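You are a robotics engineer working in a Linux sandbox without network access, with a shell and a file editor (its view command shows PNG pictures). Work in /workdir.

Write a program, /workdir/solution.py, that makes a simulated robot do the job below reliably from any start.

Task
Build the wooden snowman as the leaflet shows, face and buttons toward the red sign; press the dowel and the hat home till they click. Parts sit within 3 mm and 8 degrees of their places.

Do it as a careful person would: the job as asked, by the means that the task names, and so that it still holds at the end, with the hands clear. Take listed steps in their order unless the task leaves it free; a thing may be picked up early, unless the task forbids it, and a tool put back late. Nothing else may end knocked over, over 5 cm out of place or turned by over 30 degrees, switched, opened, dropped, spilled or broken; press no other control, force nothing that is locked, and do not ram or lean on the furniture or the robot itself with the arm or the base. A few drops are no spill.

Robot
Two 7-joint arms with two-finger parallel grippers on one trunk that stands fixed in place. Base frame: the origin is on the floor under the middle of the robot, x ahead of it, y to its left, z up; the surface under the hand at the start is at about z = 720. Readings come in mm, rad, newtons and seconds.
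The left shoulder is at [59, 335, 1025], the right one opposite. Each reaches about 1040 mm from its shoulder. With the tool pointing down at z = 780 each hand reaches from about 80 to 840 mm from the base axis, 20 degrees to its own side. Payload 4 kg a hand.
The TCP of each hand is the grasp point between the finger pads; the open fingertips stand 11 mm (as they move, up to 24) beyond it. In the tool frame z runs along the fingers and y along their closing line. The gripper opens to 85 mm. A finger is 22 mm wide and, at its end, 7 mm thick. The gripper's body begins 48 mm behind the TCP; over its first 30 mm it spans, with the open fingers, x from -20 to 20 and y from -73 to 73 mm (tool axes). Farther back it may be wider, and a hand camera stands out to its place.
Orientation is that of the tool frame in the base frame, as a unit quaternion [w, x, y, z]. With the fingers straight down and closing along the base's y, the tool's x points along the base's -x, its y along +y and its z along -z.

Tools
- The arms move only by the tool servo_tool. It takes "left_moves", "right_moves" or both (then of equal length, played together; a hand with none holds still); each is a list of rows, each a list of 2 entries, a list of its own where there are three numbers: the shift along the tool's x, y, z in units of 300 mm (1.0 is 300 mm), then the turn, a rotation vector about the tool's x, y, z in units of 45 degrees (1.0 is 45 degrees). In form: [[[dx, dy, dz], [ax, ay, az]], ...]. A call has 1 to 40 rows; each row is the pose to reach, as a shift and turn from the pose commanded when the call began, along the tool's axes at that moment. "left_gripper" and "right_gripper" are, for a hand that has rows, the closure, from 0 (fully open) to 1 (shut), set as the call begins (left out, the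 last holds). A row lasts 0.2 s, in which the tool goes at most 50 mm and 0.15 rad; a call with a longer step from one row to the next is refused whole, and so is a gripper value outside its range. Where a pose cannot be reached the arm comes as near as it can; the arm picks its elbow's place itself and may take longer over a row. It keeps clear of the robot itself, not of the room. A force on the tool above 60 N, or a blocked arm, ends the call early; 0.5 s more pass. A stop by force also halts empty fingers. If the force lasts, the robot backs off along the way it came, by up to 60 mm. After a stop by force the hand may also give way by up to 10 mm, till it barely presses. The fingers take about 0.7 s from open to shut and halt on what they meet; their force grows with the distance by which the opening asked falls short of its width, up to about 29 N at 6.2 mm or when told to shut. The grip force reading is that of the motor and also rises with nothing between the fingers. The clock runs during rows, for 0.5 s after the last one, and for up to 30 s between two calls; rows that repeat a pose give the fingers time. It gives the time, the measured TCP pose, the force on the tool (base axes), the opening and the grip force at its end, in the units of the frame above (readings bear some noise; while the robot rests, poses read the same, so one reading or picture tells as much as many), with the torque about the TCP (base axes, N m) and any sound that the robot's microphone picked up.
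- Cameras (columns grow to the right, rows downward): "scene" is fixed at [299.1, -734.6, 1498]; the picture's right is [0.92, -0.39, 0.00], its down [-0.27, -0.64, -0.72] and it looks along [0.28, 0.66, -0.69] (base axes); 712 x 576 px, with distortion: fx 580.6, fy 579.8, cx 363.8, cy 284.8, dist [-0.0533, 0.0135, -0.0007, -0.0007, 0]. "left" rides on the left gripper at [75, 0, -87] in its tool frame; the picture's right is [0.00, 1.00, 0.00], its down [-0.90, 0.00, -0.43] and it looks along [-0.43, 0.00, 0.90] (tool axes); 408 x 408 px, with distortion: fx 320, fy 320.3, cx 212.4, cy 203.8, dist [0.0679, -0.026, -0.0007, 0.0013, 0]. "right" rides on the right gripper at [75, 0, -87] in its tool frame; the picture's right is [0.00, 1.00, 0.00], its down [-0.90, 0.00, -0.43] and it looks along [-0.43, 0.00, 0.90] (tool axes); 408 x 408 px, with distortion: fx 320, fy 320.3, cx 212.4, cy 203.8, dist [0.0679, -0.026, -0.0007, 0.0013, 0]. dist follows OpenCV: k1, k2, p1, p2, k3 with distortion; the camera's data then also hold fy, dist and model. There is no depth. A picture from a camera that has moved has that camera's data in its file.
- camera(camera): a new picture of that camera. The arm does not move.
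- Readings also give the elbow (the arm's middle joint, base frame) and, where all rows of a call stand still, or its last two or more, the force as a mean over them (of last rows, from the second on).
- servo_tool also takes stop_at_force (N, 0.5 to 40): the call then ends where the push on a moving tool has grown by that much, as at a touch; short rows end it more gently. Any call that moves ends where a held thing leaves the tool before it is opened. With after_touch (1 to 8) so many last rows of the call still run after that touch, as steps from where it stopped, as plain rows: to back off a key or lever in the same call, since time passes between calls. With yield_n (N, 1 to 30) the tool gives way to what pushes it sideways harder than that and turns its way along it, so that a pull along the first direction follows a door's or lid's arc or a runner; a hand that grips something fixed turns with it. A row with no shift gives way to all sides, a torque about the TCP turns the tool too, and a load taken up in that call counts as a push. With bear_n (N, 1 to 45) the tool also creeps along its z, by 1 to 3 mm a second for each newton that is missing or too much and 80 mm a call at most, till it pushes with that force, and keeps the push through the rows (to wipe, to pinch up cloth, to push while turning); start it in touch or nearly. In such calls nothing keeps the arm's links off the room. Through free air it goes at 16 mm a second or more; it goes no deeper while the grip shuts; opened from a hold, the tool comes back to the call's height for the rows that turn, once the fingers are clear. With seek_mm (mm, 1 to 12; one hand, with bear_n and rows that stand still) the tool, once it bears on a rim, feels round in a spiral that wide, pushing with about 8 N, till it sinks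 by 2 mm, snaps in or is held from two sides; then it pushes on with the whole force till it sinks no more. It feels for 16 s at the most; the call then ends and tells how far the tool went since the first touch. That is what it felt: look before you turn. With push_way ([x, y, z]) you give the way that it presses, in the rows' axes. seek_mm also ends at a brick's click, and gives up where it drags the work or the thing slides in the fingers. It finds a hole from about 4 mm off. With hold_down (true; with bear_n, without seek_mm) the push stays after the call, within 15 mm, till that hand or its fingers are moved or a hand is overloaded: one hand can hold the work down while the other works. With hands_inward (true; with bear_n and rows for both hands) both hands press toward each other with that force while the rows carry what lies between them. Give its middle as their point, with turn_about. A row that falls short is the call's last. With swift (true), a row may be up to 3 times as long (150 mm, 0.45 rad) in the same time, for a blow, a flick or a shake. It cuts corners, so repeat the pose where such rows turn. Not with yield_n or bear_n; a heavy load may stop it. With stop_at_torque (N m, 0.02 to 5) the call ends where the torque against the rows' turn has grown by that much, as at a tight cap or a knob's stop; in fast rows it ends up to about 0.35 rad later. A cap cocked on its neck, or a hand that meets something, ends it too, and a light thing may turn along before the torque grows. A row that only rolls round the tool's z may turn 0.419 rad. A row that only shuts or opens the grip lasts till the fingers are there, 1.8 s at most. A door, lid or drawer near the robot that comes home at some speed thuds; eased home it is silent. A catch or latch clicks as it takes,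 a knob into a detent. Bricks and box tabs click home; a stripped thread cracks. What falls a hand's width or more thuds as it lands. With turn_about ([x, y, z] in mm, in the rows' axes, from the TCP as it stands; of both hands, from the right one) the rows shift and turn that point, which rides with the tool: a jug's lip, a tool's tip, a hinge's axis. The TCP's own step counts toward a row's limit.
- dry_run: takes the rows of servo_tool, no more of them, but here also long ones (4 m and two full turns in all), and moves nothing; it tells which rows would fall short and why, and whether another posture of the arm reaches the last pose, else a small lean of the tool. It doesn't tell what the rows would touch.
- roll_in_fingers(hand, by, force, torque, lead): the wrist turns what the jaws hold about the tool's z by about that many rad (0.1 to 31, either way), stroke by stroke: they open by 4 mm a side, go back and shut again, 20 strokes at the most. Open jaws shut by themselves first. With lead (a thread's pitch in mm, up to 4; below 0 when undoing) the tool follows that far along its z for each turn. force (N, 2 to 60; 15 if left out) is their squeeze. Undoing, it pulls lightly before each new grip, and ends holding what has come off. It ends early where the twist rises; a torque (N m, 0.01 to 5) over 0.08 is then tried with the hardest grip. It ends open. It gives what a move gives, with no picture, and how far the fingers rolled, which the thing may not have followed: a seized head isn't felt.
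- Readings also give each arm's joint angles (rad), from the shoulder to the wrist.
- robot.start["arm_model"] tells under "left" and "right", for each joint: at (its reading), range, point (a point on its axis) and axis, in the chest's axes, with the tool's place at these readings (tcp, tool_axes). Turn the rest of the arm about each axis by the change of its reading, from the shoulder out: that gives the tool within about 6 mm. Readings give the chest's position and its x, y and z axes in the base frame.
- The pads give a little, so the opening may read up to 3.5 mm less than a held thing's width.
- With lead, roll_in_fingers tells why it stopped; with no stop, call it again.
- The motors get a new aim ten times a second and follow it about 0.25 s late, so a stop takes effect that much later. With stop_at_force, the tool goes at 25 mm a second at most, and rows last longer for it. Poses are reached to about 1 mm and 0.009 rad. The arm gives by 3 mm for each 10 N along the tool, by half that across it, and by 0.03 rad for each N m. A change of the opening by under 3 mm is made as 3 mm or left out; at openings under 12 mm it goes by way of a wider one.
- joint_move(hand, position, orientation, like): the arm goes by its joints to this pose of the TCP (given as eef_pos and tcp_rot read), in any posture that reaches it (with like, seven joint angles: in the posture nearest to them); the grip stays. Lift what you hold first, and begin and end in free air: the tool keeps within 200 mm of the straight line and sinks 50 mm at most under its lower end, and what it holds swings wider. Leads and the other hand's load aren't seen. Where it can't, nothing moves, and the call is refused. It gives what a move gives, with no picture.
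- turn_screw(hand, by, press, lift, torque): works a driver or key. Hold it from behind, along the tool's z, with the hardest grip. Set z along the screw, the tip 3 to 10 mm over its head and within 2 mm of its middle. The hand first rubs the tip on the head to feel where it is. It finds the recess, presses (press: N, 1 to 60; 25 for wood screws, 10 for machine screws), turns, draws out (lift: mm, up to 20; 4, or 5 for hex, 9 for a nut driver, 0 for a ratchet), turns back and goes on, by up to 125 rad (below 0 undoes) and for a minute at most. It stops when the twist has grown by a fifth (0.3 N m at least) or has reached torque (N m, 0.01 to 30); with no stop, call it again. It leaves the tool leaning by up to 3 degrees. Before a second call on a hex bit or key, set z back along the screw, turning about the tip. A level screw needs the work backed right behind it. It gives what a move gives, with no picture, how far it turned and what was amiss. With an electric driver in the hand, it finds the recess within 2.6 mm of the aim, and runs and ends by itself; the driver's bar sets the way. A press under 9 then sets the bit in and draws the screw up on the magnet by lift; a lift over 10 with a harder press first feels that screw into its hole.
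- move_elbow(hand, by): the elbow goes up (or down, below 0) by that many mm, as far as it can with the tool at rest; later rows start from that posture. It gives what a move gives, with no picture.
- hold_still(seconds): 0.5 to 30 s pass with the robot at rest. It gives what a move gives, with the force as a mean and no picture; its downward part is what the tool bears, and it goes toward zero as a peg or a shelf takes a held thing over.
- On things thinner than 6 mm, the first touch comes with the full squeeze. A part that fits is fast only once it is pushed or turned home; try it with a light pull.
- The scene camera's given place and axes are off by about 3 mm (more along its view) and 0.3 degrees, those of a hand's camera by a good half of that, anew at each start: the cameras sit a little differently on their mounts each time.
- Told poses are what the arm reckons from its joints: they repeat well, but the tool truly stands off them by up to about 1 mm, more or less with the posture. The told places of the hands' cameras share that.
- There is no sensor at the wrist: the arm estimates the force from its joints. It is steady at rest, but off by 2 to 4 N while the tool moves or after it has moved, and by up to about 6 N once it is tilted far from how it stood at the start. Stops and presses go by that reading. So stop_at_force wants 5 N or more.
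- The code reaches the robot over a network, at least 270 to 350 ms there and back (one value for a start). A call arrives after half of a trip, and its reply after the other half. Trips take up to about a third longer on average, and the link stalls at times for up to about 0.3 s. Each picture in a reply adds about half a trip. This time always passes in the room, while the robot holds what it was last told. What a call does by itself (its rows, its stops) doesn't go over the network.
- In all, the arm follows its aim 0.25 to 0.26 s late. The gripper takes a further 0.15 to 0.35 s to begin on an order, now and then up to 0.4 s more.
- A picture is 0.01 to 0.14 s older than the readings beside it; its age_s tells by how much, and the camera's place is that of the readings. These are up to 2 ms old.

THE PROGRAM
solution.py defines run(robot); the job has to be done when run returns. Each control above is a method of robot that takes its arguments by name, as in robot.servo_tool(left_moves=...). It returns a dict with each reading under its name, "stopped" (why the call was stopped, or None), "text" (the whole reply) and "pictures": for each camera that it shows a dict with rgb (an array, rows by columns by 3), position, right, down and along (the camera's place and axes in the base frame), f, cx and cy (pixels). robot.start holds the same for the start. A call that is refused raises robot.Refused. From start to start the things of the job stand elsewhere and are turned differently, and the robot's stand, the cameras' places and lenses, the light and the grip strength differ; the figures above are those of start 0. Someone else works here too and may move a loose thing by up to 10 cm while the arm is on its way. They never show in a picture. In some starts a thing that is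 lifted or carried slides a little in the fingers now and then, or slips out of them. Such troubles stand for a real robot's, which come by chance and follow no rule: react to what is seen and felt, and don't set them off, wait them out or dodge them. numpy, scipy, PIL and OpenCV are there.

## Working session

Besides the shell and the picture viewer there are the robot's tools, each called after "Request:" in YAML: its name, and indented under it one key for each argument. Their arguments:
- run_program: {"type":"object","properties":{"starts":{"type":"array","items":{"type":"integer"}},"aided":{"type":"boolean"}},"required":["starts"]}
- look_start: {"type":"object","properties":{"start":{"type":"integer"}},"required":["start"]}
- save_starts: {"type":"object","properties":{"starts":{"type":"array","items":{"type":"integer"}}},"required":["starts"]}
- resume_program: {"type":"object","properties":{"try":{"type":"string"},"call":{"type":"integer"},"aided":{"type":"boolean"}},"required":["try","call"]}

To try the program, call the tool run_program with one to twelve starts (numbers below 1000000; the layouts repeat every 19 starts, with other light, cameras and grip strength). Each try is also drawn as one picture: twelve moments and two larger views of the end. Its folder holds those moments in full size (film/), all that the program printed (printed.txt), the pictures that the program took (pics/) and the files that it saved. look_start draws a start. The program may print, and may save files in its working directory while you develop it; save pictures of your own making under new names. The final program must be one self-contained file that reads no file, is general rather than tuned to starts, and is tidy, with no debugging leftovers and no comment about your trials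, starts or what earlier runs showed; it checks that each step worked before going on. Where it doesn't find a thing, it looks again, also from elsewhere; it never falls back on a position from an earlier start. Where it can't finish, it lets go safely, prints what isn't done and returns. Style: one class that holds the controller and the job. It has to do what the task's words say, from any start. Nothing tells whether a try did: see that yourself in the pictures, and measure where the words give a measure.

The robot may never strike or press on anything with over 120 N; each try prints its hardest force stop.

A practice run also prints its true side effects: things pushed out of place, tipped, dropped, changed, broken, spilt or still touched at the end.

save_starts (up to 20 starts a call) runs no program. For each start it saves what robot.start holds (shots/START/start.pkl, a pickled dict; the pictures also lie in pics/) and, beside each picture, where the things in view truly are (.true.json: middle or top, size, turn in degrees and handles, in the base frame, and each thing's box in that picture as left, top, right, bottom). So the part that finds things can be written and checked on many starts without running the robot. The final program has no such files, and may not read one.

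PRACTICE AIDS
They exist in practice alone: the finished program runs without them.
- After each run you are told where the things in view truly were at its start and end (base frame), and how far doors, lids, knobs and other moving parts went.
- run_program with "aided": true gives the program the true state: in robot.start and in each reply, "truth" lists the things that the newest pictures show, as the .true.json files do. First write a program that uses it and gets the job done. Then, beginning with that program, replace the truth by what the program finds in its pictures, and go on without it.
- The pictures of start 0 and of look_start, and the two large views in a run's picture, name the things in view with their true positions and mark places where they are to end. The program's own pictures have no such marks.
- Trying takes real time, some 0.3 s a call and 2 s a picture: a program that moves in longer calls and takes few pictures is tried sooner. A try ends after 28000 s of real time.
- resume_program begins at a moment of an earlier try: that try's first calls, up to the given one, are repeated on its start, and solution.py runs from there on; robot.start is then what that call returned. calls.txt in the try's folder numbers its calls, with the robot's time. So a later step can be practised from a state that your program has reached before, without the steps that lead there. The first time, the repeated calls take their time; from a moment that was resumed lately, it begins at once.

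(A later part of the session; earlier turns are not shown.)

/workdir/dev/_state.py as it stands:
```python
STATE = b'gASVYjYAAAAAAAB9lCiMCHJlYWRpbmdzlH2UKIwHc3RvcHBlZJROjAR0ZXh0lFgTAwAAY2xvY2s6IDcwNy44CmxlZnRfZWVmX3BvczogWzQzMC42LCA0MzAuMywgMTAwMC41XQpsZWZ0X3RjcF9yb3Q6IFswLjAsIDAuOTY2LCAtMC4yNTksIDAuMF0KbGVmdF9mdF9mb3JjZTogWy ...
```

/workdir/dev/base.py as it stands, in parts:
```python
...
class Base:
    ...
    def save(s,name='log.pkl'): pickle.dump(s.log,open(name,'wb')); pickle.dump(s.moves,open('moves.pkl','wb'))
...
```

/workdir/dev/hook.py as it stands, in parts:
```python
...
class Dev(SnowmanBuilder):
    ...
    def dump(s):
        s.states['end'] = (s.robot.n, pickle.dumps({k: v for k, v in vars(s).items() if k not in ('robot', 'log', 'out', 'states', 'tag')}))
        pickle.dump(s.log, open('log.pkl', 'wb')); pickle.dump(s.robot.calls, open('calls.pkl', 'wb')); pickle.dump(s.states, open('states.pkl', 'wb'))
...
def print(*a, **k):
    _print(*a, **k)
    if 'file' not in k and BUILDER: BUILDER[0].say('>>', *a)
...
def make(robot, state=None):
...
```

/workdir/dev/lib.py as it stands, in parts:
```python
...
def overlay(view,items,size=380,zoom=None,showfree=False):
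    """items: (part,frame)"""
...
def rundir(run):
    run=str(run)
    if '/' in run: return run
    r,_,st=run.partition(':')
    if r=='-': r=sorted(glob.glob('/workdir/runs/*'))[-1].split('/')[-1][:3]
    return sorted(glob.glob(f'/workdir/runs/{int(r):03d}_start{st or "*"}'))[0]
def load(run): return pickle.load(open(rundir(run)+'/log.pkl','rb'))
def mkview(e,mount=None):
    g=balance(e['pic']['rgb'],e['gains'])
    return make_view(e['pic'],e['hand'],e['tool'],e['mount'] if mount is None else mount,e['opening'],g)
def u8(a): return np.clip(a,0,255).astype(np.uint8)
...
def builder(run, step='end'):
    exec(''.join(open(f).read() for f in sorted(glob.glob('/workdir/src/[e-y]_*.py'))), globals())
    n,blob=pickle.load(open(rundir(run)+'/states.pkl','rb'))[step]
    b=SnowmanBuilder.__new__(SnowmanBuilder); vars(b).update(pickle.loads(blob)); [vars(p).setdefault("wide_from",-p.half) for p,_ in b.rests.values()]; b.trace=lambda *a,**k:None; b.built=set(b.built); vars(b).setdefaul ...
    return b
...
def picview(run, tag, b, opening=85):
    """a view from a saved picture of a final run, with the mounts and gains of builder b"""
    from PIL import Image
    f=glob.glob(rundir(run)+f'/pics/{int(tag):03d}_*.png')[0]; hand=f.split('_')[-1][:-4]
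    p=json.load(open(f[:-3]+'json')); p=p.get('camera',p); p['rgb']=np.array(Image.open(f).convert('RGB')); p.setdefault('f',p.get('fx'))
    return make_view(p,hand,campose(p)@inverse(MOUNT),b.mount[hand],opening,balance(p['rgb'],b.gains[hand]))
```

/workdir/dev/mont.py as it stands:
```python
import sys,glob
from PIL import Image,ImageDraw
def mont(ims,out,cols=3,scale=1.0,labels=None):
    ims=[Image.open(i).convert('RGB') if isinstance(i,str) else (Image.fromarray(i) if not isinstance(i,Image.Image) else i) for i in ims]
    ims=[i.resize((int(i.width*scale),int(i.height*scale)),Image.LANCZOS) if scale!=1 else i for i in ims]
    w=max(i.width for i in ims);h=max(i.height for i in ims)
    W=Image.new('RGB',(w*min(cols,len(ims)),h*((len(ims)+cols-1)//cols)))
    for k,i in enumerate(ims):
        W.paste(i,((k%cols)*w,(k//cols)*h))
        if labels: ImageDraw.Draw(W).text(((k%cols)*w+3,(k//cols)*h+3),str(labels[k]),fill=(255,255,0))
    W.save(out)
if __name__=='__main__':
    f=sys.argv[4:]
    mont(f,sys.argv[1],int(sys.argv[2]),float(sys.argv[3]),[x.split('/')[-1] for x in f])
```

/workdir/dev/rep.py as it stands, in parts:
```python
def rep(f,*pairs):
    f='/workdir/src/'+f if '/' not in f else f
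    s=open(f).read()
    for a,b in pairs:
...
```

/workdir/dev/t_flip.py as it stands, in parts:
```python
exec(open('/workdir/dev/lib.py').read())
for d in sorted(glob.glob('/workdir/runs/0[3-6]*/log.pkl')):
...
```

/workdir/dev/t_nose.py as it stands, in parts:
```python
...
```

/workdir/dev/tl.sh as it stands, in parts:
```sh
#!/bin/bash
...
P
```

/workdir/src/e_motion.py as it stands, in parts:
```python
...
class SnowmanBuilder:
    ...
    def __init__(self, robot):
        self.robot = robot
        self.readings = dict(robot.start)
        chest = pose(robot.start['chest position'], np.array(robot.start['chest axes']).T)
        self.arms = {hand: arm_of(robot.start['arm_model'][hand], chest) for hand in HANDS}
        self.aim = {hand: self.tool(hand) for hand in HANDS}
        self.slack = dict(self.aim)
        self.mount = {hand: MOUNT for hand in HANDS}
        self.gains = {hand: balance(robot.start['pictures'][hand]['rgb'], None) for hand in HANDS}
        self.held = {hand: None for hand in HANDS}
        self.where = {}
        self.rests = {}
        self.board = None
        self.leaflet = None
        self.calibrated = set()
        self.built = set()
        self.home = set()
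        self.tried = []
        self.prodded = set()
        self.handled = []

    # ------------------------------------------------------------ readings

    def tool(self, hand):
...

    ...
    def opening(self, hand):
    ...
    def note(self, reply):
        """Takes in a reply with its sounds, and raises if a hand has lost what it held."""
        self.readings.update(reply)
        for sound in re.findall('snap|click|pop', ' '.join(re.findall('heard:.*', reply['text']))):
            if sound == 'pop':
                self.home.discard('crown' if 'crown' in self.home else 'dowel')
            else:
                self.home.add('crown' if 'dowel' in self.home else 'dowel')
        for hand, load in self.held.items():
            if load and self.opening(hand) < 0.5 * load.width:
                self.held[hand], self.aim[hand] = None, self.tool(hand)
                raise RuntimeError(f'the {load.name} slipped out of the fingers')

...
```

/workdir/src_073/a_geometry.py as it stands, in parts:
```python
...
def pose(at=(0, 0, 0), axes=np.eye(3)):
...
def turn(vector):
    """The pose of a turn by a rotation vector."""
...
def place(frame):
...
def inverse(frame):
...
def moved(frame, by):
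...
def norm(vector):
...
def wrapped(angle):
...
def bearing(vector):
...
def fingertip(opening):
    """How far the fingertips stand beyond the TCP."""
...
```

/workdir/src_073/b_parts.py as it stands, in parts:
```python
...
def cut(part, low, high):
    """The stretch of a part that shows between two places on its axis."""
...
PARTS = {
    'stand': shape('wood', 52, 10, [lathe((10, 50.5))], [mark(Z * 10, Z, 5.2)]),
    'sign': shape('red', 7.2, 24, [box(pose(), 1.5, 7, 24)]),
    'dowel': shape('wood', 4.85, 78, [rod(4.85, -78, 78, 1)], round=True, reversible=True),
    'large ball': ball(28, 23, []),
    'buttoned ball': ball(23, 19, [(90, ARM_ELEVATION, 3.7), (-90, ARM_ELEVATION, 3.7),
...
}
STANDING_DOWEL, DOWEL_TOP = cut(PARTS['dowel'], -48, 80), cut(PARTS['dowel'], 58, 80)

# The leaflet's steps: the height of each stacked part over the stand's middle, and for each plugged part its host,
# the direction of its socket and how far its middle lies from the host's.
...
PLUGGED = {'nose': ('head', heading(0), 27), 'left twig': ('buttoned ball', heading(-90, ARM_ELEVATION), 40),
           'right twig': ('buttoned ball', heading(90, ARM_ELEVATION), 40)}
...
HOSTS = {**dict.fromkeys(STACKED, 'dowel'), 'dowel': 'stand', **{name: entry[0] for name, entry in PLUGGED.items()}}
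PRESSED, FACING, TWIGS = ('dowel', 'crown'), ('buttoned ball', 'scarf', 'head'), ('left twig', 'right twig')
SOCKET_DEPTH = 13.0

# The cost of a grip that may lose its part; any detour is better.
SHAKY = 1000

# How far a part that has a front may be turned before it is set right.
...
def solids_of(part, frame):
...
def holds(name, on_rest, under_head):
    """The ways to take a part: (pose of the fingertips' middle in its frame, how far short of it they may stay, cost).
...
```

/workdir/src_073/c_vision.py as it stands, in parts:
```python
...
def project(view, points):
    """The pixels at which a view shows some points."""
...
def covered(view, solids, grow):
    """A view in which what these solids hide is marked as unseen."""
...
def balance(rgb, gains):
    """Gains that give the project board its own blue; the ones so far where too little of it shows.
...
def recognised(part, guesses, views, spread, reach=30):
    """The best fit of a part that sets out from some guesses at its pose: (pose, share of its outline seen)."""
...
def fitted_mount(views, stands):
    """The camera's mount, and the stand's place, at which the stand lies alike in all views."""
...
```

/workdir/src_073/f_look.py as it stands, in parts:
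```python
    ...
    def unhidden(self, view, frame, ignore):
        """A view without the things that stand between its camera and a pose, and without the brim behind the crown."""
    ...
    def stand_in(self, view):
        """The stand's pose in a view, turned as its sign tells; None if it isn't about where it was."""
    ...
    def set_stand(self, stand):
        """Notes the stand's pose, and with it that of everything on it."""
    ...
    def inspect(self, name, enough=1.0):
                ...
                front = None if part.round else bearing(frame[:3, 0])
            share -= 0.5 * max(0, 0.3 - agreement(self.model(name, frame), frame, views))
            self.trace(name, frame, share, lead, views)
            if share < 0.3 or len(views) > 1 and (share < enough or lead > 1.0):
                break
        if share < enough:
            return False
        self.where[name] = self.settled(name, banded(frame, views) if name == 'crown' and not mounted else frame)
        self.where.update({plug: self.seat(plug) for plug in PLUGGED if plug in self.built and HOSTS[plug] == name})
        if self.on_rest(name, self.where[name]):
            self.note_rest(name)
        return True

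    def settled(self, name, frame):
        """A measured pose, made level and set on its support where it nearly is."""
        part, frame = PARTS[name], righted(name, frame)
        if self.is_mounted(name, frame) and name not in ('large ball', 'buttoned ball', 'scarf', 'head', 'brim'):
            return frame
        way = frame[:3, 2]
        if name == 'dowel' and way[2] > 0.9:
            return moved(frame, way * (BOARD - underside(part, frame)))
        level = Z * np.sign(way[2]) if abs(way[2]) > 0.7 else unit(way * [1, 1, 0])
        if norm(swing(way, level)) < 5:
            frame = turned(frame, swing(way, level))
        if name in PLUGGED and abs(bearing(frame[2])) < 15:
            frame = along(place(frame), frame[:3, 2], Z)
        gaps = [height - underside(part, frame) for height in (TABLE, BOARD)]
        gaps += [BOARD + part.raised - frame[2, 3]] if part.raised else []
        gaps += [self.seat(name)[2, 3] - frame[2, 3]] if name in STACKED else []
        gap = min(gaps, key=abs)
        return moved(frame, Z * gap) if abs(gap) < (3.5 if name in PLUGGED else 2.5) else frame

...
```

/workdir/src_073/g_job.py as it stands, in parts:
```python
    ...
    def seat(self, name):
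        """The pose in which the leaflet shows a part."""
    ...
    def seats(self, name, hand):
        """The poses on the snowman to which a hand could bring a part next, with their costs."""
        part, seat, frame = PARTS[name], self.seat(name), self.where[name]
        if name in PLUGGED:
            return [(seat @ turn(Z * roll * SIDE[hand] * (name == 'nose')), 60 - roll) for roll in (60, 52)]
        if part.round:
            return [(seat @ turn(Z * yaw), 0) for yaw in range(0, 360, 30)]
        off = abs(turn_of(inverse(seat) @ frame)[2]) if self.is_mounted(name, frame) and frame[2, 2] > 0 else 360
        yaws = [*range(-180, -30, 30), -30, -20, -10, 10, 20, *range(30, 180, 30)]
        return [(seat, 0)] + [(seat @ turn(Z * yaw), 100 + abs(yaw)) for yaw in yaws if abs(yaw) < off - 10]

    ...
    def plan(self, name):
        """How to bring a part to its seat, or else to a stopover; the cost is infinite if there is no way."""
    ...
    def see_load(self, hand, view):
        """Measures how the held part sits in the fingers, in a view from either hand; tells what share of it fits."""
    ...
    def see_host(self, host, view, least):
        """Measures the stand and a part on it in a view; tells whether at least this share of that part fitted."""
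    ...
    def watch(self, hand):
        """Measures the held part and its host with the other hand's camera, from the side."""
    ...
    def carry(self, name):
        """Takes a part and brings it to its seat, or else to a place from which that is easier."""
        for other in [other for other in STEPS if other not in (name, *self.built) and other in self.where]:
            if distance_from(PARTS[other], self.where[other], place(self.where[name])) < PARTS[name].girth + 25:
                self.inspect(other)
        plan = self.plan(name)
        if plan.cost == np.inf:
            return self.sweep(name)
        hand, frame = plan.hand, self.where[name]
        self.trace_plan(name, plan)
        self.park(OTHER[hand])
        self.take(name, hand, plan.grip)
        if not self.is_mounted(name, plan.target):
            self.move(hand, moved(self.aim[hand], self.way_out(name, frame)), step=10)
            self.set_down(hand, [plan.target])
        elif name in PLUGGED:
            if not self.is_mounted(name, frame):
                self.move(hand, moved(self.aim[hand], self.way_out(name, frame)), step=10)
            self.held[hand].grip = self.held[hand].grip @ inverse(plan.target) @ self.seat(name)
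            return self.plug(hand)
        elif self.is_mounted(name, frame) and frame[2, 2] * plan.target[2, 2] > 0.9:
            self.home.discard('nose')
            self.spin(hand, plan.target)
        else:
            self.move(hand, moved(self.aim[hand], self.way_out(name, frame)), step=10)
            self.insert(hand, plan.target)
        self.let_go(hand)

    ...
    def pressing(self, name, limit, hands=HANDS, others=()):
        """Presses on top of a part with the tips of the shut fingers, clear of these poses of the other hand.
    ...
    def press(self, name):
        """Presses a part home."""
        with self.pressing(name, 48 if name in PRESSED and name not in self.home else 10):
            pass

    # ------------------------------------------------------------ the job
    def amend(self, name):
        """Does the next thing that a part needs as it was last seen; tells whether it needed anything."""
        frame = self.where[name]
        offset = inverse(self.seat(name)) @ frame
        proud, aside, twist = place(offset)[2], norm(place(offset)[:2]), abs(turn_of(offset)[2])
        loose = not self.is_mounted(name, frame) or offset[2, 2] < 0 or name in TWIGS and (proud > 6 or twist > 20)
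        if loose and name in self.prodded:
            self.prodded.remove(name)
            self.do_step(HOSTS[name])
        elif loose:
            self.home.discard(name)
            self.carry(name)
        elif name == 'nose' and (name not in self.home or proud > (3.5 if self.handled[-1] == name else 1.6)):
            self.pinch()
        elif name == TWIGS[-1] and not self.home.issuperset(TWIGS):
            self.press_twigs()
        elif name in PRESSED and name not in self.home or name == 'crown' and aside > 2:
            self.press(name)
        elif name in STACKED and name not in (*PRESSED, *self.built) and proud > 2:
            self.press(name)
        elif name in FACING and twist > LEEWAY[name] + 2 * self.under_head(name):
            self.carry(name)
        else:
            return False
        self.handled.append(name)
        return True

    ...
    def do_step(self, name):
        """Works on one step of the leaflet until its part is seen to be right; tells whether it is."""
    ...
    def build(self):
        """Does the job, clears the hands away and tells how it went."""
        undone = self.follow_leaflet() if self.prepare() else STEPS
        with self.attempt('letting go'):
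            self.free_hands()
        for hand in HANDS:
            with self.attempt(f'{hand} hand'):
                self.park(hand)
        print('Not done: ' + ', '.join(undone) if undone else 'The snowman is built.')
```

```bash
cd /workdir; python - <<'E'
exec(open('/workdir/dev/rep.py').read())
rep('g_job.py',
("            return [(seat @ turn(Z * roll * SIDE[hand] * (name == 'nose')), 60 - roll) for roll in (60, 52)]",
 "            return [(seat @ PROUD @ turn(Z * roll * SIDE[hand] * (name == 'nose')), 60 - roll) for roll in (60, 52)]"),
("self.held[hand].grip @ inverse(plan.target) @ self.seat(name)","self.held[hand].grip @ inverse(plan.target) @ self.seat(name) @ PROUD"))
rep('b_parts.py',("SOCKET_DEPTH = 13.0\n","SOCKET_DEPTH = 13.0\n\n# How far a plugged part may stand out of its seat when the hand that brought it lets go.\nPROUD = pose(Z * 4)\n"))
E
cat > dev/x7.py <<'E'
TRIES = 3
def run(robot):
    b = make(robot, STATE)
    try:
        for n in ('head', 'brim', 'crown'):
            b.do_step(n)
        print(b.home)
    finally:
        b.dump()
E
python dev/state.py 52:206 end; dev/build.sh dev/_state.py dev/x7.py; python dev/t_264.py 264 | tail -5; python dev/t_nose.py | tail -12
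```

```text
/workdir/runs/052_start206 call 253
2137 solution.py
 [  1.     0.    -0.   742.  ]
 [  0.     0.     0.     1.  ]] True
4
[19, 19, 19, 19, 19, 19, 19, 19, 19, 19, 61, 19]
56.470552142843275 right
start224 L15 n6 | l60 r[0.63 0.65] g[4.8 5.6] | l52 r[0.33 0.29] g[5. 5.7] | r60 r[0.61 0.7 ] g[4.8 5.6] | r52 r[0.37 0.43] g[4.9 5.6]
start225 L16 n6 | l60 r[ 0.18 -0.03] g[4.9 5.6] | l52 r[-0.07 -0.02] g[5.1 5.8] | r60 r[0.59 0.67] g[4.9 5.7] | r52 r[0.44 0.52] g[4.9 5.6]
start226 L17 n6 | l60 r[0.56 0.38] g[5.1 5.9] | l52 r[0.19 0.08] g[5.4 6.1] | r60 r[0.63 0.72] g[5.1 6. ] | r52 r[0.43 0.51] g[5.1 5.8]
start227 L18 n6 | l60 r[0.34 0.37] g[6.3 7.1] | l52 r[ 0. -0.] g[6.4 7.1] | r60 r[0.49 0.57] g[6.3 7.1] | r52 r[0.34 0.41] g[6.3 7.1]
start228 L0 n6 | l60 r[-1. -1.] g[68.2 65.8] | l52 r[-1. -1.] g[45.9 43.6] | r60 r[0.46 0.43] g[2.7 3.5] | r52 r[0.56 0.53] g[2.8 3.6]
start229 L1 n6 | l60 r[0.56 0.38] g[5.8 6.6] | l52 r[0.2 0.08] g[6. 6.7] | r60 r[0.63 0.72] g[5.8 6.7] | r52 r[0.44 0.52] g[5.9 6.6]
start230 L2 n6 | l60 r[0.56 0.46] g[6.1 6.9] | l52 r[0.2 0.12] g[6.2 6.9] | r60 r[0.64 0.72] g[6.1 6.9] | r52 r[0.44 0.52] g[6.2 6.9]
start231 L3 n6 | l60 r[0.33 0.37] g[7.5 8.3] | l52 r[0.  0.01] g[7.6 8.4] | r60 r[0.5 0.58] g[7.5 8.3] | r52 r[0.35 0.42] g[7.6 8.4]
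start232 L4 n6 | l60 r[0.34 0.3 ] g[4.8 5.6] | l52 r[-0.02 -0.06] g[5. 5.7] | r60 r[0.47 0.55] g[4.8 5.6] | r52 r[0.33 0.4 ] g[4.8 5.6]
start238 L10 n6 | l60 r[0.42 0.48] g[6.7 7.5] | l52 r[0.11 0.13] g[6.8 7.6] | r60 r[0.48 0.56] g[6.7 7.5] | r52 r[0.3 0.37] g[6.7 7.5]
start241 L13 n6 | l60 r[0.35 0.33] g[6.3 7.1] | l52 r[-0.  -0.04] g[6.4 7.1] | r60 r[0.49 0.56] g[6.3 7.1] | r52 r[0.34 0.41] g[6.4 7.2]
start242 L14 n6 | l60 r[0.42 0.48] g[5.5 6.3] | l52 r[0.12 0.14] g[5.6 6.3] | r60 r[0.48 0.56] g[5.5 6.3] | r52 r[0.29 0.36] g[5.6 6.4]
```

Request:
resume_program:
  try: "052_start206"
  call: 253
  aided: true

```text
start 206: the program ran to its end; ended at 908 s after 202 calls; force stops 0; side effects: none; picture: runs/077_start206/film.png
truly, at the start (base frame, mm): large ball middle [697.0, 123.0, 749.0], turned -78.0 degrees; buttoned ball middle [440.0, -86.0, 745.0], turned -94.0 degrees; felt scarf middle [422.0, 219.0, 729.0], turned 101.0 degrees; snowman head middle [496.0, 18.0, 742.0], turned -92.0 degrees; hat brim middle [655.0, -335.0, 737.0], turned -90.0 degrees; carrot nose middle [535.0, 155.0, 742.0], turned 180.0 degrees; twig arm middle [515.0, 247.0, 742.0], turned 90.0 degrees; twig arm middle [525.0, -447.0, 742.0], turned -90.0 degrees; long dowel middle [665.0, -235.0, 804.0], turned -180.0 degrees; hat crown middle [590.0, -388.0, 739.0], turned -54.0 degrees; log stand middle [595.0, -115.0, 743.0], turned -90.0 degrees; snowman project board middle [575.0, -115.0, 738.0], turned -90.0 degrees
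truly, at the end (base frame, mm): large ball middle [594.0, -114.0, 769.0], turned -22.0 degrees; buttoned ball middle [594.0, -115.0, 811.0], turned -90.0 degrees; felt scarf middle [599.0, -112.0, 834.0], turned -90.0 degrees; snowman head middle [595.0, -114.0, 854.0], turned -90.0 degrees; hat brim middle [595.0, -114.0, 872.0], turned 150.0 degrees; carrot nose middle [535.0, 155.0, 742.0], turned -180.0 degrees; twig arm middle [515.0, 247.0, 742.0], turned 90.0 degrees; hat crown middle [594.0, -114.0, 888.0], turned -54.0 degrees; log stand middle [594.0, -114.0, 743.0], turned -90.0 degrees; snowman project board middle [575.0, -115.0, 738.0], turned -90.0 degrees; snowman leaflet middle [848.0, -115.0, 853.0], turned -91.0 degrees
head: the head slipped out of the fingers
{'dowel'}
```

```bash
cd /workdir; python - <<'E'
exec(open('/workdir/dev/lib.py').read())
L=load('52:206'); ims=[]
for e in L:
    for name,frame,share,model in e['fits']:
        if name=='dowel' and e['n']<140 and e['tag'] in('inspect','take'):
            v=mkview(e)
            for s in (1,-1):
                p=project(v,place(frame@pose(Z*72*s)))
                if (p>10).all() and (p<398).all():
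                    M=np.array([[5,0,100-5*p[0]],[0,5,100-5*p[1]]])
                    im=cv2.warpAffine(u8(v.image),M,(200,200),flags=cv2.INTER_CUBIC)
                    cv2.putText(im,f"{e['n']} {s} {frame[2,2]:.0f}",(2,14),0,0.5,(255,255,0),1); ims.append(im)
print(len(ims)); ims=ims[:24]; ims+= [ims[0]*0]*(-len(ims)%6)
from PIL import Image
Image.fromarray(np.vstack([np.hstack(ims[i:i+6]) for i in range(0,len(ims),6)])).save('v/ends.png')
E
```

```text
21
```

View /workdir/v/ends.png

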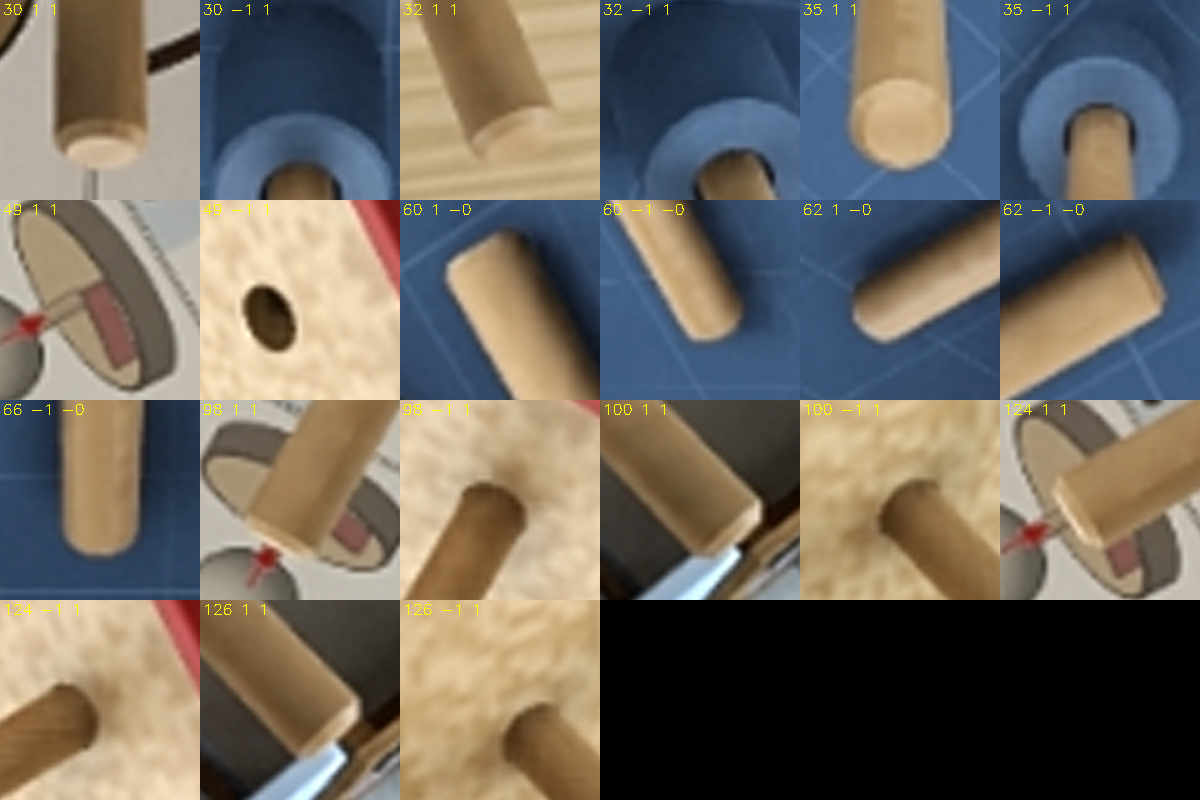

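```bash
cd /workdir; python - <<'E'
exec(open('/workdir/dev/lib.py').read())
C=pickle.load(open(rundir('52:206')+'/calls.pkl','rb'))
for k,name,kw,aim,fn,r in C:
    if 36<=k<=44 and name!='camera': print(k,name,kw,fn,r['clock'],r['right_eef_pos'],r['right_gripper_width'],r['stopped'])
L=load('52:206')
for e in L:
    if 40<e['n']<75:
        for t in e['truth']:
            if t['name']=='long dowel': print(e['n'],t)
        for name,frame,share,model in e['fits']:
            if name=='dowel': print('   fit',place(frame),frame[:3,2],share)
E
grep -n -E "CALL|slipped" runs/052_start206/trace.txt runs/046_start49/trace.txt | head | cut -c1-260
```

```text
36 servo_tool {'right_moves': 5} take 84.4 [665.0, -235.9, 891.7] 22.0 None
37 servo_tool {'right_moves': 2} push 85.7 [665.1, -235.6, 886.7] 22.0 None
38 servo_tool {'right_moves': 2} push 87.0 [664.8, -234.6, 882.0] 22.0 None
39 servo_tool {'right_moves': 2, 'right_gripper': 1.0} grip 88.9 [664.8, -234.8, 882.3] 9.9 None
40 servo_tool {'right_moves': 6} carry 91.0 [664.7, -234.3, 928.0] 9.9 None
41 servo_tool {'right_moves': 30} <genexpr> 94.8 [633.0, -176.0, 1060.8] 0.0 stopped in row 14 (right hand): the held thing left the tool; the commanded pose is now the measured one
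42 servo_tool {'right_moves': 2, 'right_gripper': 0.0} ready_fingers 97.0 [633.0, -176.0, 1060.6] 85.3 None
43 servo_tool {'right_moves': 21, 'right_gripper': 0.0} <genexpr> 102.1 [574.7, -126.3, 901.9] 85.3 None
44 servo_tool {'right_moves': 6, 'right_gripper': 0.0} <genexpr> 104.2 [560.6, -115.1, 864.1] 85.3 None
45 {'name': 'long dowel', 'centre': [554.0, -187.0, 731.0], 'size': [10.0, 10.0, 156.0], 'yaw': 89.0, 'tilt': 90, 'foot_top_z': [725.0, 737.0]}
47 {'name': 'long dowel', 'centre': [554.0, -187.0, 731.0], 'size': [10.0, 10.0, 156.0], 'yaw': 89.0, 'tilt': 90, 'foot_top_z': [725.0, 737.0]}
49 {'name': 'long dowel', 'centre': [554.0, -187.0, 731.0], 'size': [10.0, 10.0, 156.0], 'yaw': 89.0, 'tilt': 90, 'foot_top_z': [725.0, 737.0]}
   fit [ 594.99 -114.19  812.47] [0.01 0.01 1.  ] 0.20831429072075489
51 {'name': 'long dowel', 'centre': [554.0, -187.0, 731.0], 'size': [10.0, 10.0, 156.0], 'yaw': 89.0, 'tilt': 90, 'foot_top_z': [725.0, 737.0]}
54 {'name': 'long dowel', 'centre': [554.0, -187.0, 731.0], 'size': [10.0, 10.0, 156.0], 'yaw': 89.0, 'tilt': 90, 'foot_top_z': [725.0, 737.0]}
56 {'name': 'long dowel', 'centre': [554.0, -187.0, 731.0], 'size': [10.0, 10.0, 156.0], 'yaw': 89.0, 'tilt': 90, 'foot_top_z': [725.0, 737.0]}
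58 {'name': 'long dowel', 'centre': [554.0, -187.0, 731.0], 'size': [10.0, 10.0, 156.0], 'yaw': 89.0, 'tilt': 90, 'foot_top_z': [725.0, 737.0]}
60 {'name': 'long dowel', 'centre': [554.0, -187.0, 731.0], 'size': [10.0, 10.0, 156.0], 'yaw': 89.0, 'tilt': 90, 'foot_top_z': [725.0, 737.0]}
   fit [ 553.88 -183.85  728.94] [ 1.    0.03 -0.05] 0.7666666666666667
62 {'name': 'long dowel', 'centre': [554.0, -187.0, 731.0], 'size': [10.0, 10.0, 156.0], 'yaw': 89.0, 'tilt': 90, 'foot_top_z': [725.0, 737.0]}
   fit [ 553.68 -186.4   731.59] [ 1.   -0.01 -0.  ] 0.7525987525987526
66 {'name': 'long dowel', 'centre': [554.0, -187.0, 731.0], 'size': [10.0, 10.0, 156.0], 'yaw': 89.0, 'tilt': 90, 'foot_top_z': [725.0, 737.0]}
   fit [ 553.55 -186.79  730.85] [ 1.   -0.01 -0.  ] 1.0
73 {'name': 'long dowel', 'centre': [602.0, -214.0, 849.0], 'size': [10.0, 10.0, 156.0], 'yaw': 126.0, 'tilt': 180, 'foot_top_z': [772.0, 927.0]}
   fit [ 601.77 -213.73  849.71] [-0. -0.  1.] 0.9351851851851852
runs/052_start206/trace.txt:6:[41 91s]    CALL servo_tool stopped in row 14 (right hand): the held thing left the tool; the commanded pose is now the measured one ['heard: thud']
runs/052_start206/trace.txt:7:[41 95s] >> dowel: the dowel slipped out of the fingers
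runs/052_start206/trace.txt:19:[117 240s]    CALL servo_tool None ['heard: snap']
runs/046_start49/trace.txt:6:[40 95s]    CALL servo_tool stopped in row 5 (right hand): the held thing left the tool; the commanded pose is now the measured one []
runs/046_start49/trace.txt:7:[40 97s] >> dowel: the dowel slipped out of the fingers
runs/046_start49/trace.txt:20:[120 249s]    CALL servo_tool None ['heard: snap']
```

```bash
cd /workdir; python - <<'E'
exec(open('/workdir/dev/rep.py').read())
rep('e_motion.py',
("        self.handled = []\n","        self.handled = []\n        self.presses = collections.Counter()\n        self.foot = np.zeros(3)\n"),
("""        for hand, load in self.held.items():
            if load and self.opening(hand) < 0.5 * load.width:""","""        for hand, load in self.held.items():
            if load and load.name == 'dowel':
                self.foot = place(self.tool(hand) @ load.grip @ FOOT)
            if load and self.opening(hand) < 0.5 * load.width:"""))
rep('b_parts.py',("STANDING_DOWEL, DOWEL_TOP = cut(PARTS['dowel'], -48, 80), cut(PARTS['dowel'], 58, 80)\n",
"STANDING_DOWEL, DOWEL_TOP = cut(PARTS['dowel'], -48, 80), cut(PARTS['dowel'], 58, 80)\nFOOT = pose(-Z * PARTS['dowel'].half)\n"))
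rep('f_look.py',
("""        self.where.update({plug: self.seat(plug) for plug in PLUGGED if plug in self.built and HOSTS[plug] == name})
""","""        self.where.update({plug: self.seat(plug) for plug in PLUGGED if plug in self.built and HOSTS[plug] == name})
        if name == 'dowel':
            self.tell_ends()
"""),
("""    def settled(self, name, frame):""",'''    def tell_ends(self):
        """Takes as the foot of a fallen dowel the end nearer to where it was; the hat clicks only on the other."""
        frame = self.where['dowel']
        if frame[2, 2] < 0.5 and (place(frame) - self.foot)[:2] @ frame[:2, 2] < 0:
            self.where['dowel'] = frame @ turn(X * 180)
        self.foot = place(self.where['dowel'] @ FOOT)

    def settled(self, name, frame):'''))
rep('g_job.py',
("""        with self.pressing(name, 48 if name in PRESSED and name not in self.home else 10):
            pass
""","""        with self.pressing(name, 48 if self.awaits_click(name) else 10):
            self.presses[name] += 1

    def awaits_click(self, name):
        return name in PRESSED and name not in self.home and self.presses[name] < 5
"""),
("        elif name in PRESSED and name not in self.home or name == 'crown' and aside > 2:","        elif self.awaits_click(name) or name == 'crown' and aside > 2:"),
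("""            self.home.discard(name)
            self.carry(name)""","""            self.home.discard(name)
            del self.presses[name]
            self.carry(name)"""),
("""        print('Not done: '""","""        undone = undone or [f'the click of the {name}' for name in PRESSED if name not in self.home]
        print('Not done: '"""))
E
head -30 src/a_geometry.py; grep -n "foot" src/g_job.py; dev/tl.sh 073_start261 380 500 | cut -c1-200; cat runs/073_start261/printed.txt | uniq -c
```

```text
"""Builds the wooden snowman of the leaflet with two arms and their hand cameras.

Lengths are in mm and angles in degrees, joint angles apart. A pose is a 4 x 4 matrix in the base frame.
Every part has its z along its bore or peg and goes home along its -z; its x is the snowman's front.
"""
import contextlib
import itertools
import math
import re
from types import SimpleNamespace as Record

import cv2
import numpy as np
from scipy.spatial.transform import Rotation

HANDS = ('left', 'right')
OTHER = {'left': 'right', 'right': 'left'}
SIDE = {'left': 1, 'right': -1}
X, Y, Z = np.eye(3)


# ---------------------------------------------------------------- poses

def pose(at=(0, 0, 0), axes=np.eye(3)):
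    result = np.eye(4)
    result[:3, :3], result[:3, 3] = axes, at
    return result


def turn(vector):
267:                foot = place(self.seat(name) @ pose(-Z * model.half))
268:                way = unit(place(seen @ pose(Z * model.half)) - foot)
269:                self.where[name] = along(foot + way * model.half, way)
1.2 1.1 1.2 1.2 1.2 1.5 1.8 1.9 3.5 
389(700s)[436_right] 3.5 
391(703s)[438_right] 2.2 J5.9 2.5 
395(714s)[443_right] 3.1 
397(718s)[445_left] 2.8 
399(721s)[447_left] 5.6 2.2 3.4 
403(732s)[451_right] 2.1 1.2 1.1 1.8 1.7 2.2 
410(743s)[458_right] 1.4 1.1 1.2 1.2 1.2 1.5 1.8 2.1 2.2 
420(756s)[469_right] 4.0 
422(761s)[471_left] 5.1 2.0 
425(768s)[474_left] 4.6 2.0 3.8 
429(779s)[478_right] 2.0 1.1 1.2 1.6 1.7 6.8 5.0 2.4 
438(801s)[488_right] 2.7 5.6 
441(810s)[491_left] 2.4 3.4 1.2 1.2 1.1 1.2 1.2 1.2 1.1 1.2 1.2 1.1 1.4 1.2 1.2 1.1 1.2 1.2 1.1 2.2 1.1 1.2 1.2 1.2 1.1 1.2 1.4 1.1 1.2 1.2 1.2 1.1 1.2 1.4 1.2 1.1 1.2 1.2 1.1 1.2 1.2 1.2 1.1 1.6 1.8 
494(890s)[546_right] 3.6 
496(894s)[548_right] 6.8 2.6 
499(904s)[551_right] 7.9 
      7 nose: cannot find the nose
      1 nose: the fingers missed the nose
      6 nose: cannot find the nose
      1 nose: the fingers missed the nose
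      1 nose: cannot find the nose
      1 nose: the fingers missed the nose
      1 Not done: nose, left twig, right twig
```

```bash
cd /workdir; sed -i 's/^import contextlib$/import collections\nimport contextlib/' src/a_geometry.py; sed -i "s/foot = place(self.seat(name) @ pose(-Z \* model.half))/foot = place(self.seat(name) @ FOOT)/" src/g_job.py; dev/tl.sh 073_start261 1 34 | cut -c1-100;  dev/tl.sh 073_start261 255 392 | grep -o "^[0-9]*(.*\]" | tr '\n' ' '; python dev/mont.py v/m.png 2 1.5 runs/073_start261/pics/488_right.png runs/073_start261/pics/491_left.png
```

```text
1.3 J8.1 1.1 
4(11s)[005_left] 1.9 J11.0 1.1 
8(25s)[010_right] 2.9 
10(28s)[012_right] 2.9 
12(32s)[015_left] 8.4 
14(40s)[018_left] 1.8 
16(42s)[020_left] 4.7 
18(47s)[023_left] 3.1 
20(51s)[025_left] 4.5 2.8 
23(58s)[029_right] 1.8 
25(60s)[031_right] 4.7 
27(65s)[034_right] 3.1 
29(69s)[037_right] 2.2 
31(71s)[039_right] 3.3 
33(75s)[042_right] 2.9 
257(491s)[298_right] 264(504s)[305_right] 276(519s)[318_right] 288(533s)[330_right] 310(562s)[353_right] 312(565s)[355_right] 314(569s)[357_right] 316(573s)[359_right] 318(576s)[362_right] 322(586s)[366_right] 329(600s)[373_right] 349(629s)[394_right] 351(632s)[396_right] 353(637s)[398_right] 355(641s)[401_right] 357(646s)[403_right] 361(658s)[407_right] 369(672s)[415_right] 389(700s)[436_right] 391(703s)[438_right] 
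```

View /workdir/v/m.png

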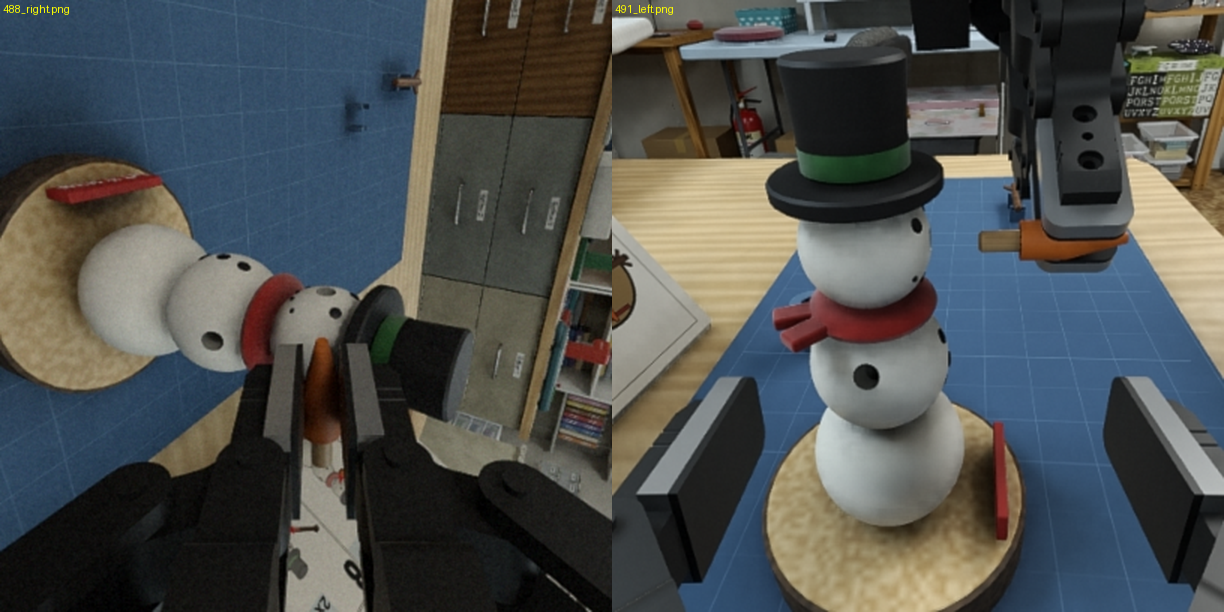

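```bash
cd /workdir; cat >> dev/lib.py <<'E'
def recal(run, b, tags, stand):
    """sets builder b's mounts from a final run's calibration pictures"""
    b.mount={h:MOUNT for h in HANDS}; b.built=set(); b.where={'stand':stand}
    for h,ts in tags.items():
        b.gains[h]=None
        views,stands=[],[]
        for t in ts:
            v=picview(run,t,b); s=b.stand_in(v)
            if s is not None: views.append(covered(v,solids_of(PARTS['sign'],s@SIGN_AT),6)); stands.append(s); b.set_stand(s)
        b.mount[h],mid=fitted_mount(views,stands); b.set_stand(pose(mid,b.where['stand'][:3,:3]))
        b.gains[h]=balance(v.image/ (v.image.mean()*0+1),None) if False else None
E
cat > dev/t_261.py <<'E'
exec(open('/workdir/dev/lib.py').read())
b=builder('47:57','nose'); b.held={h:None for h in HANDS}
R='73:261'
recal(R,b,{'left':(18,20,23,25),'right':(29,31,34,37)},pose((645,-65,736))@turn(Z*180))
print(place(b.where['stand']),bearing(b.where['stand'][:3,0]))
for n in STACKED: b.built.add(n); b.where[n]=b.seat(n)
def show(name,frame,share,lead,views,model=None): print(name,place(frame),'az %.1f tilt %.1f share %.2f'%(bearing(frame[:3,0]),math.degrees(math.acos(min(1,frame[2,2]))),share))
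b.trace=show
ims=[]
for tags in ((353,355),(443,)):
    vs=[b.unhidden(picview(R,t,b),b.where['head'],('head',)) for t in tags]
    f,s=recognised(b.model('head',b.where['head']),[b.where['head']],vs,[3,3,4,0,0,8])
    f,s=fit(b.model('head',f),f,vs,[1,1,1,2,2,4],reaches=(4,2.5,1.5)); show('head',f,s,0,vs); ims.append(overlay(vs[-1],[(PARTS['head'],f)]))
v=picview(R,488,b,10.2); print('tool',place(v.tool),v.tool[:3,0],v.tool[:3,2])
grip=inverse(holds('nose',False,False)[0][0]@pose(-Z*(0.3+fingertip(11)))); print(place(grip))
b.held['right']=Record(name='nose',grip=grip)
b.readings['right_eef_pos']=place(v.tool); b.readings['right_tcp_rot']=np.roll(Rotation.from_matrix(v.tool[:3,:3]).as_quat(),1); b.readings['right_gripper_width']=10.2
b.see_load('right',v); print(place(b.held['right'].grip),b.held['right'].grip[:3,2])
v2=covered(v,solids_of(PARTS['nose'],v.tool@b.held['right'].grip),4)
for d in ((0,0,0),(0,-2,0),(2,0,0),(-2,0,0),(0,2,0)):
    for n in STACKED: b.where[n]=moved(b.seat(n),np.array(d))
    print(b.see_host('head',v2,0.78))
    ims.append(overlay(b.unhidden(v2,b.where['head']@pose(Z*16),('head',)),[(b.model('head',f),b.where['head'])],showfree=True))
from PIL import Image
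Image.fromarray(np.hstack(ims[:4])).save('v/m.png')
E
python dev/t_261.py
```

```text
[643.32 -66.05 736.  ] -179.9509890630206
head [645.55 -67.01 852.24] az -177.6 tilt 0.9 share 0.66
head [642.59 -64.32 853.85] az -178.1 tilt 0.6 share 0.96
tool [ 633.38 -121.51  883.76] [-1.   -0.01 -0.  ] [-0.01  0.87 -0.5 ]
[-8.5  0.  19.5]
nose [ 641.65 -104.49  874.05] az -89.2 tilt 90.3 share 0.94
[-8.5   0.05 19.5 ] [ 1. -0.  0.]
stand [644.5  -67.92 735.98] az -180.0 tilt 0.0 share 0.99
head [644.74 -67.64 854.01] az 180.0 tilt 0.6 share 0.97
True
stand [644.5  -67.91 735.97] az -180.0 tilt 0.0 share 1.00
head [644.66 -67.85 854.07] az 179.8 tilt 0.6 share 0.95
True
stand [644.5  -67.91 735.97] az -180.0 tilt 0.0 share 1.00
head [644.82 -67.52 853.97] az 179.9 tilt 0.5 share 0.94
True
stand [644.5  -67.91 735.97] az -180.0 tilt 0.0 share 1.00
head [644.68 -67.67 854.04] az -179.9 tilt 0.6 share 0.96
True
stand [644.5  -67.9  735.97] az -180.0 tilt 0.0 share 1.00
head [644.85 -67.33 853.94] az -179.8 tilt 0.6 share 0.95
True
```

```bash
cd /workdir; for d in runs/068_* runs/073_*; do echo -n "$(basename $d): "; awk '{if($4=="camera"){ if(n>=22 && $2>600) printf "%d ", n; n=0} else n++} END{print ""}' $d/calls.txt | cut -c1-100; done; grep -h -E "pushed (nose|left twig|right twig)" runs/05[345]*/trace.txt runs/06[1345]*/trace.txt | awk '{print $(NF-2)}' | tr '\n' ' ' | cut -c1-1500
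```

```text
068_start248: 31 34 29 
068_start249: 44 30 31 
068_start250: 30 30 31 
068_start251: 31 32 31 
068_start252: 29 33 30 
068_start253: 66 28 29 30 
068_start254: 37 31 31 
068_start255: 28 31 33 
068_start256: 35 31 32 
068_start257: 
068_start258: 37 53 31 31 
068_start259: 30 32 35 
073_start260: 28 32 32 
073_start261: 52 
073_start262: 25 22 27 26 27 26 29 26 25 27 27 26 26 29 25 26 27 26 26 27 
073_start263: 31 33 30 
073_start264: 
073_start265: 33 31 34 
073_start266: 
073_start267: 28 33 31 
073_start268: 28 31 30 
073_start269: 43 30 32 
073_start270: 38 31 32 
073_start271: 29 31 29 
-2.7 -4.2 -2.8 -7.0 -11.7 65.5 -6.5 -15.5 -6.8 -15.7 -6.5 -11.7 65.5 -7.3 -14.2 -6.8 -15.9 -6.4 -12.6 65.5 -6.8 -14.8 -6.8 -15.8 65.5 -6.8 -11.9 65.5 -7.0 -14.5 -6.5 -15.7 -7.6 -13.1 65.5 -6.3 -14.7 -7.0 -14.9 -7.4 -13.4 65.5 -6.7 -10.5 65.5 -6.7 -15.4 -6.2 -15.8 -6.7 -12.3 65.6 -6.2 -15.7 -6.6 -15.3 65.6 65.6 -7.2 -10.7 65.7 -7.3 -15.2 -6.2 -15.6 -7.8 -10.2 65.7 -6.3 -15.1 -6.1 -15.6 65.7 -6.4 -10.5 65.5 -6.3 -15.6 -6.3 -15.3 65.5 -2.0 -1.6 -1.9 -2.1 -2.1 -6.1 -12.2 65.5 -6.6 -15.7 -6.3 -14.7 65.5 -2.3 -6.7 -12.6 65.6 -6.2 -14.6 -6.6 -15.4 65.6 -6.6 -11.4 65.5 -7.0 -14.8 -6.4 -15.4 65.5 -3.0 -6.9 -13.3 65.7 -6.6 -15.1 -6.2 -15.6 -6.9 -13.0 65.7 -6.1 -14.7 -6.3 -16.0 -6.7 -11.9 65.5 -7.4 -14.2 -6.4 -15.4 -8.8 -11.0 65.7 -6.2 -15.5 -7.3 -15.7 65.7 -7.5 -12.9 65.6 -6.5 -15.1 -6.7 -15.8 65.6 -6.9 -13.0 65.7 -6.4 -15.5 -6.8 -15.7 65.7 -6.2 -12.8 65.5 -6.4 -14.1 -6.5 -16.2 -7.1 -13.0 65.5 -6.7 -16.0 -6.2 -15.6 -6.4 -10.6 65.5 -6.2 -14.6 -7.3 -15.7 65.5 -6.7 -12.2 65.7 -6.2 -15.1 -7.4 -15.4 -7.6 -11.6 65.6 -6.9 -15.2 -6.3 -15.6 65.6 
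```

```bash
cd /workdir; cat > dev/t_watch.py <<'E'
exec(open('/workdir/dev/lib.py').read())
import os
cases=[]
if os.path.exists('/workdir/dev/watch.pkl'): cases=pickle.load(open('/workdir/dev/watch.pkl','rb'))
else:
    for d in sorted(glob.glob('/workdir/runs/05[345]*')+glob.glob('/workdir/runs/06[1345]*')):
        if not os.path.exists(d+'/log.pkl'): continue
        L=load(d); C=pickle.load(open(d+'/calls.pkl','rb'))
        for e in L:
            if e['tag']=='watch':
                rd={}
                for k,name,kw,aim,fn,r in C:
                    if k<=e['n']: rd.update(r)
                cases.append((d,e,rd))
    pickle.dump(cases,open('/workdir/dev/watch.pkl','wb'))
b=builder('47:57','nose'); b.trace=lambda *a,**k:None
errs={}
for d,e,rd in cases:
    hand=OTHER[e['hand']]; name=e['held'][hand]['name']
    b.readings=rd; b.where=dict(e['where']); b.built=set(e['built']); b.held={h:l and Record(**l) for h,l in e['held'].items()}
    b.look=lambda *a,**k: mkview(e)
    T={t['name']:t for t in e['truth']}
    host=HOSTS[name]; H=T.get({'head':'snowman head'}.get(host,host))
    N=[t for t in e['truth'] if t['name']==('carrot nose' if name=='nose' else 'twig arm')]
    if not H or not N: continue
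    N=min(N,key=lambda t:norm(np.array(t['centre'])-place(b.tool(hand))))
    rel=np.array(N['centre'])-H['centre']
    before=place(b.tool(hand)@b.held[hand].grip)-place(b.where[host])-rel
    try: b.watch(hand)
    except Exception as ex: print(d[-12:],name,ex); continue
    after=place(b.tool(hand)@b.held[hand].grip)-place(b.where[host])-rel
    errs.setdefault(name,[]).append(np.r_[before,after,wrapped(bearing(b.where[host][:3,0])+90-H['yaw'])])
    if name=='nose' and len(sys.argv)>1: print(d[-12:],hand[0],before.round(1),after.round(1),errs[name][-1][-1].round(1))
for n,v in errs.items(): v=np.array(v); print(n,len(v),'mean',v.mean(0).round(2),'sd',v.std(0).round(2))
E
python dev/t_watch.py v
```

```text
055_start212 r [0.9 1.7 0.2] [0.1 2.2 0.9] -1.4
055_start213 r [ 0.4 -0.8  0. ] [ 0.9 -0.4  0.1] -1.3
055_start214 r [ 1.5 -0.5  0.4] [ 0.7 -0.2 -0.4] -0.7
055_start215 l [ 0.3 -0.8 -0.1] [-0.  -1.   0.2] 0.8
055_start216 r [ 0.6  0.1 -0.2] [1.1 0.4 0.1] -0.8
055_start217 r [-0.2 -0.8  0.4] [ 0.3 -0.7 -0.3] -0.6
055_start218 r [ 0.3 -0.5  0.1] [ 0.7  0.5 -0. ] -1.0
055_start219 l [ 0.6 -0.4  0.1] [ 0.7  0.2 -0.1] 0.6
055_start220 r [ 1.4  0.2 -0.1] [0.8 0.3 0.2] -1.2
055_start221 r [ 0.8 -0.6  1.2] [0.9 0.4 0.7] -0.7
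055_start222 r [ 0.6 -0.5  1. ] [0.6 0.9 0.6] -0.8
055_start223 r [-0.3 -2.2  1.7] [-0.1 -0.2  1. ] -0.9
055_start223 r [-0.1 -1.2  0.9] [1.2 0.2 1.3] -0.9
061_start224 r [1.7 1.2 0.1] [0.5 1.3 0.4] -1.2
061_start225 r [-0.   0.4  0. ] [0.8 0.7 0.2] -1.6
061_start226 r [1.  0.3 0.7] [0.9 0.8 1. ] -0.2
061_start227 r [ 0.5 -0.7  0.3] [ 0.7 -0.2  0.1] -0.6
061_start229 r [ 1.2  1.  -0.6] [ 0.9  1.3 -0.2] -0.7
061_start230 r [-0.2 -0.5  0.9] [ 0.5 -0.1  0.9] -0.9
061_start231 r [ 0.1 -0.2  0.3] [ 0.8  0.1 -0.2] -0.3
061_start238 l [ 1.4  0.3 -0.1] [ 0.7 -0.1  0.3] 1.3
061_start241 r [ 0.8 -0.4  0.9] [ 0.5 -0.8  0.1] -0.3
061_start242 l [ 0.9  0.3 -0.4] [0.6 0.2 0.3] 1.0
063_start245 r [1.4 1.4 0.1] [0.9 0.9 0.2] -1.1
064_start232 r [ 0.7 -0.1  1. ] [ 1.4 -0.   0.3] -0.5
065_start239 r [ 1.2  1.2 -0.5] [0.3 0.9 0.4] -1.4
nose 26 mean [ 0.67 -0.09  0.33  0.67  0.3   0.3  -0.6 ] sd [0.56 0.87 0.56 0.35 0.69 0.43 0.74]
left twig 24 mean [0.02 0.3  0.33 0.02 0.41 0.47 0.01] sd [0.47 0.59 0.72 0.47 0.52 0.41 0.41]
right twig 24 mean [-0.   -0.43  0.38  0.   -0.47  0.38  0.15] sd [0.43 0.48 0.43 0.43 0.56 0.52 0.34]
```

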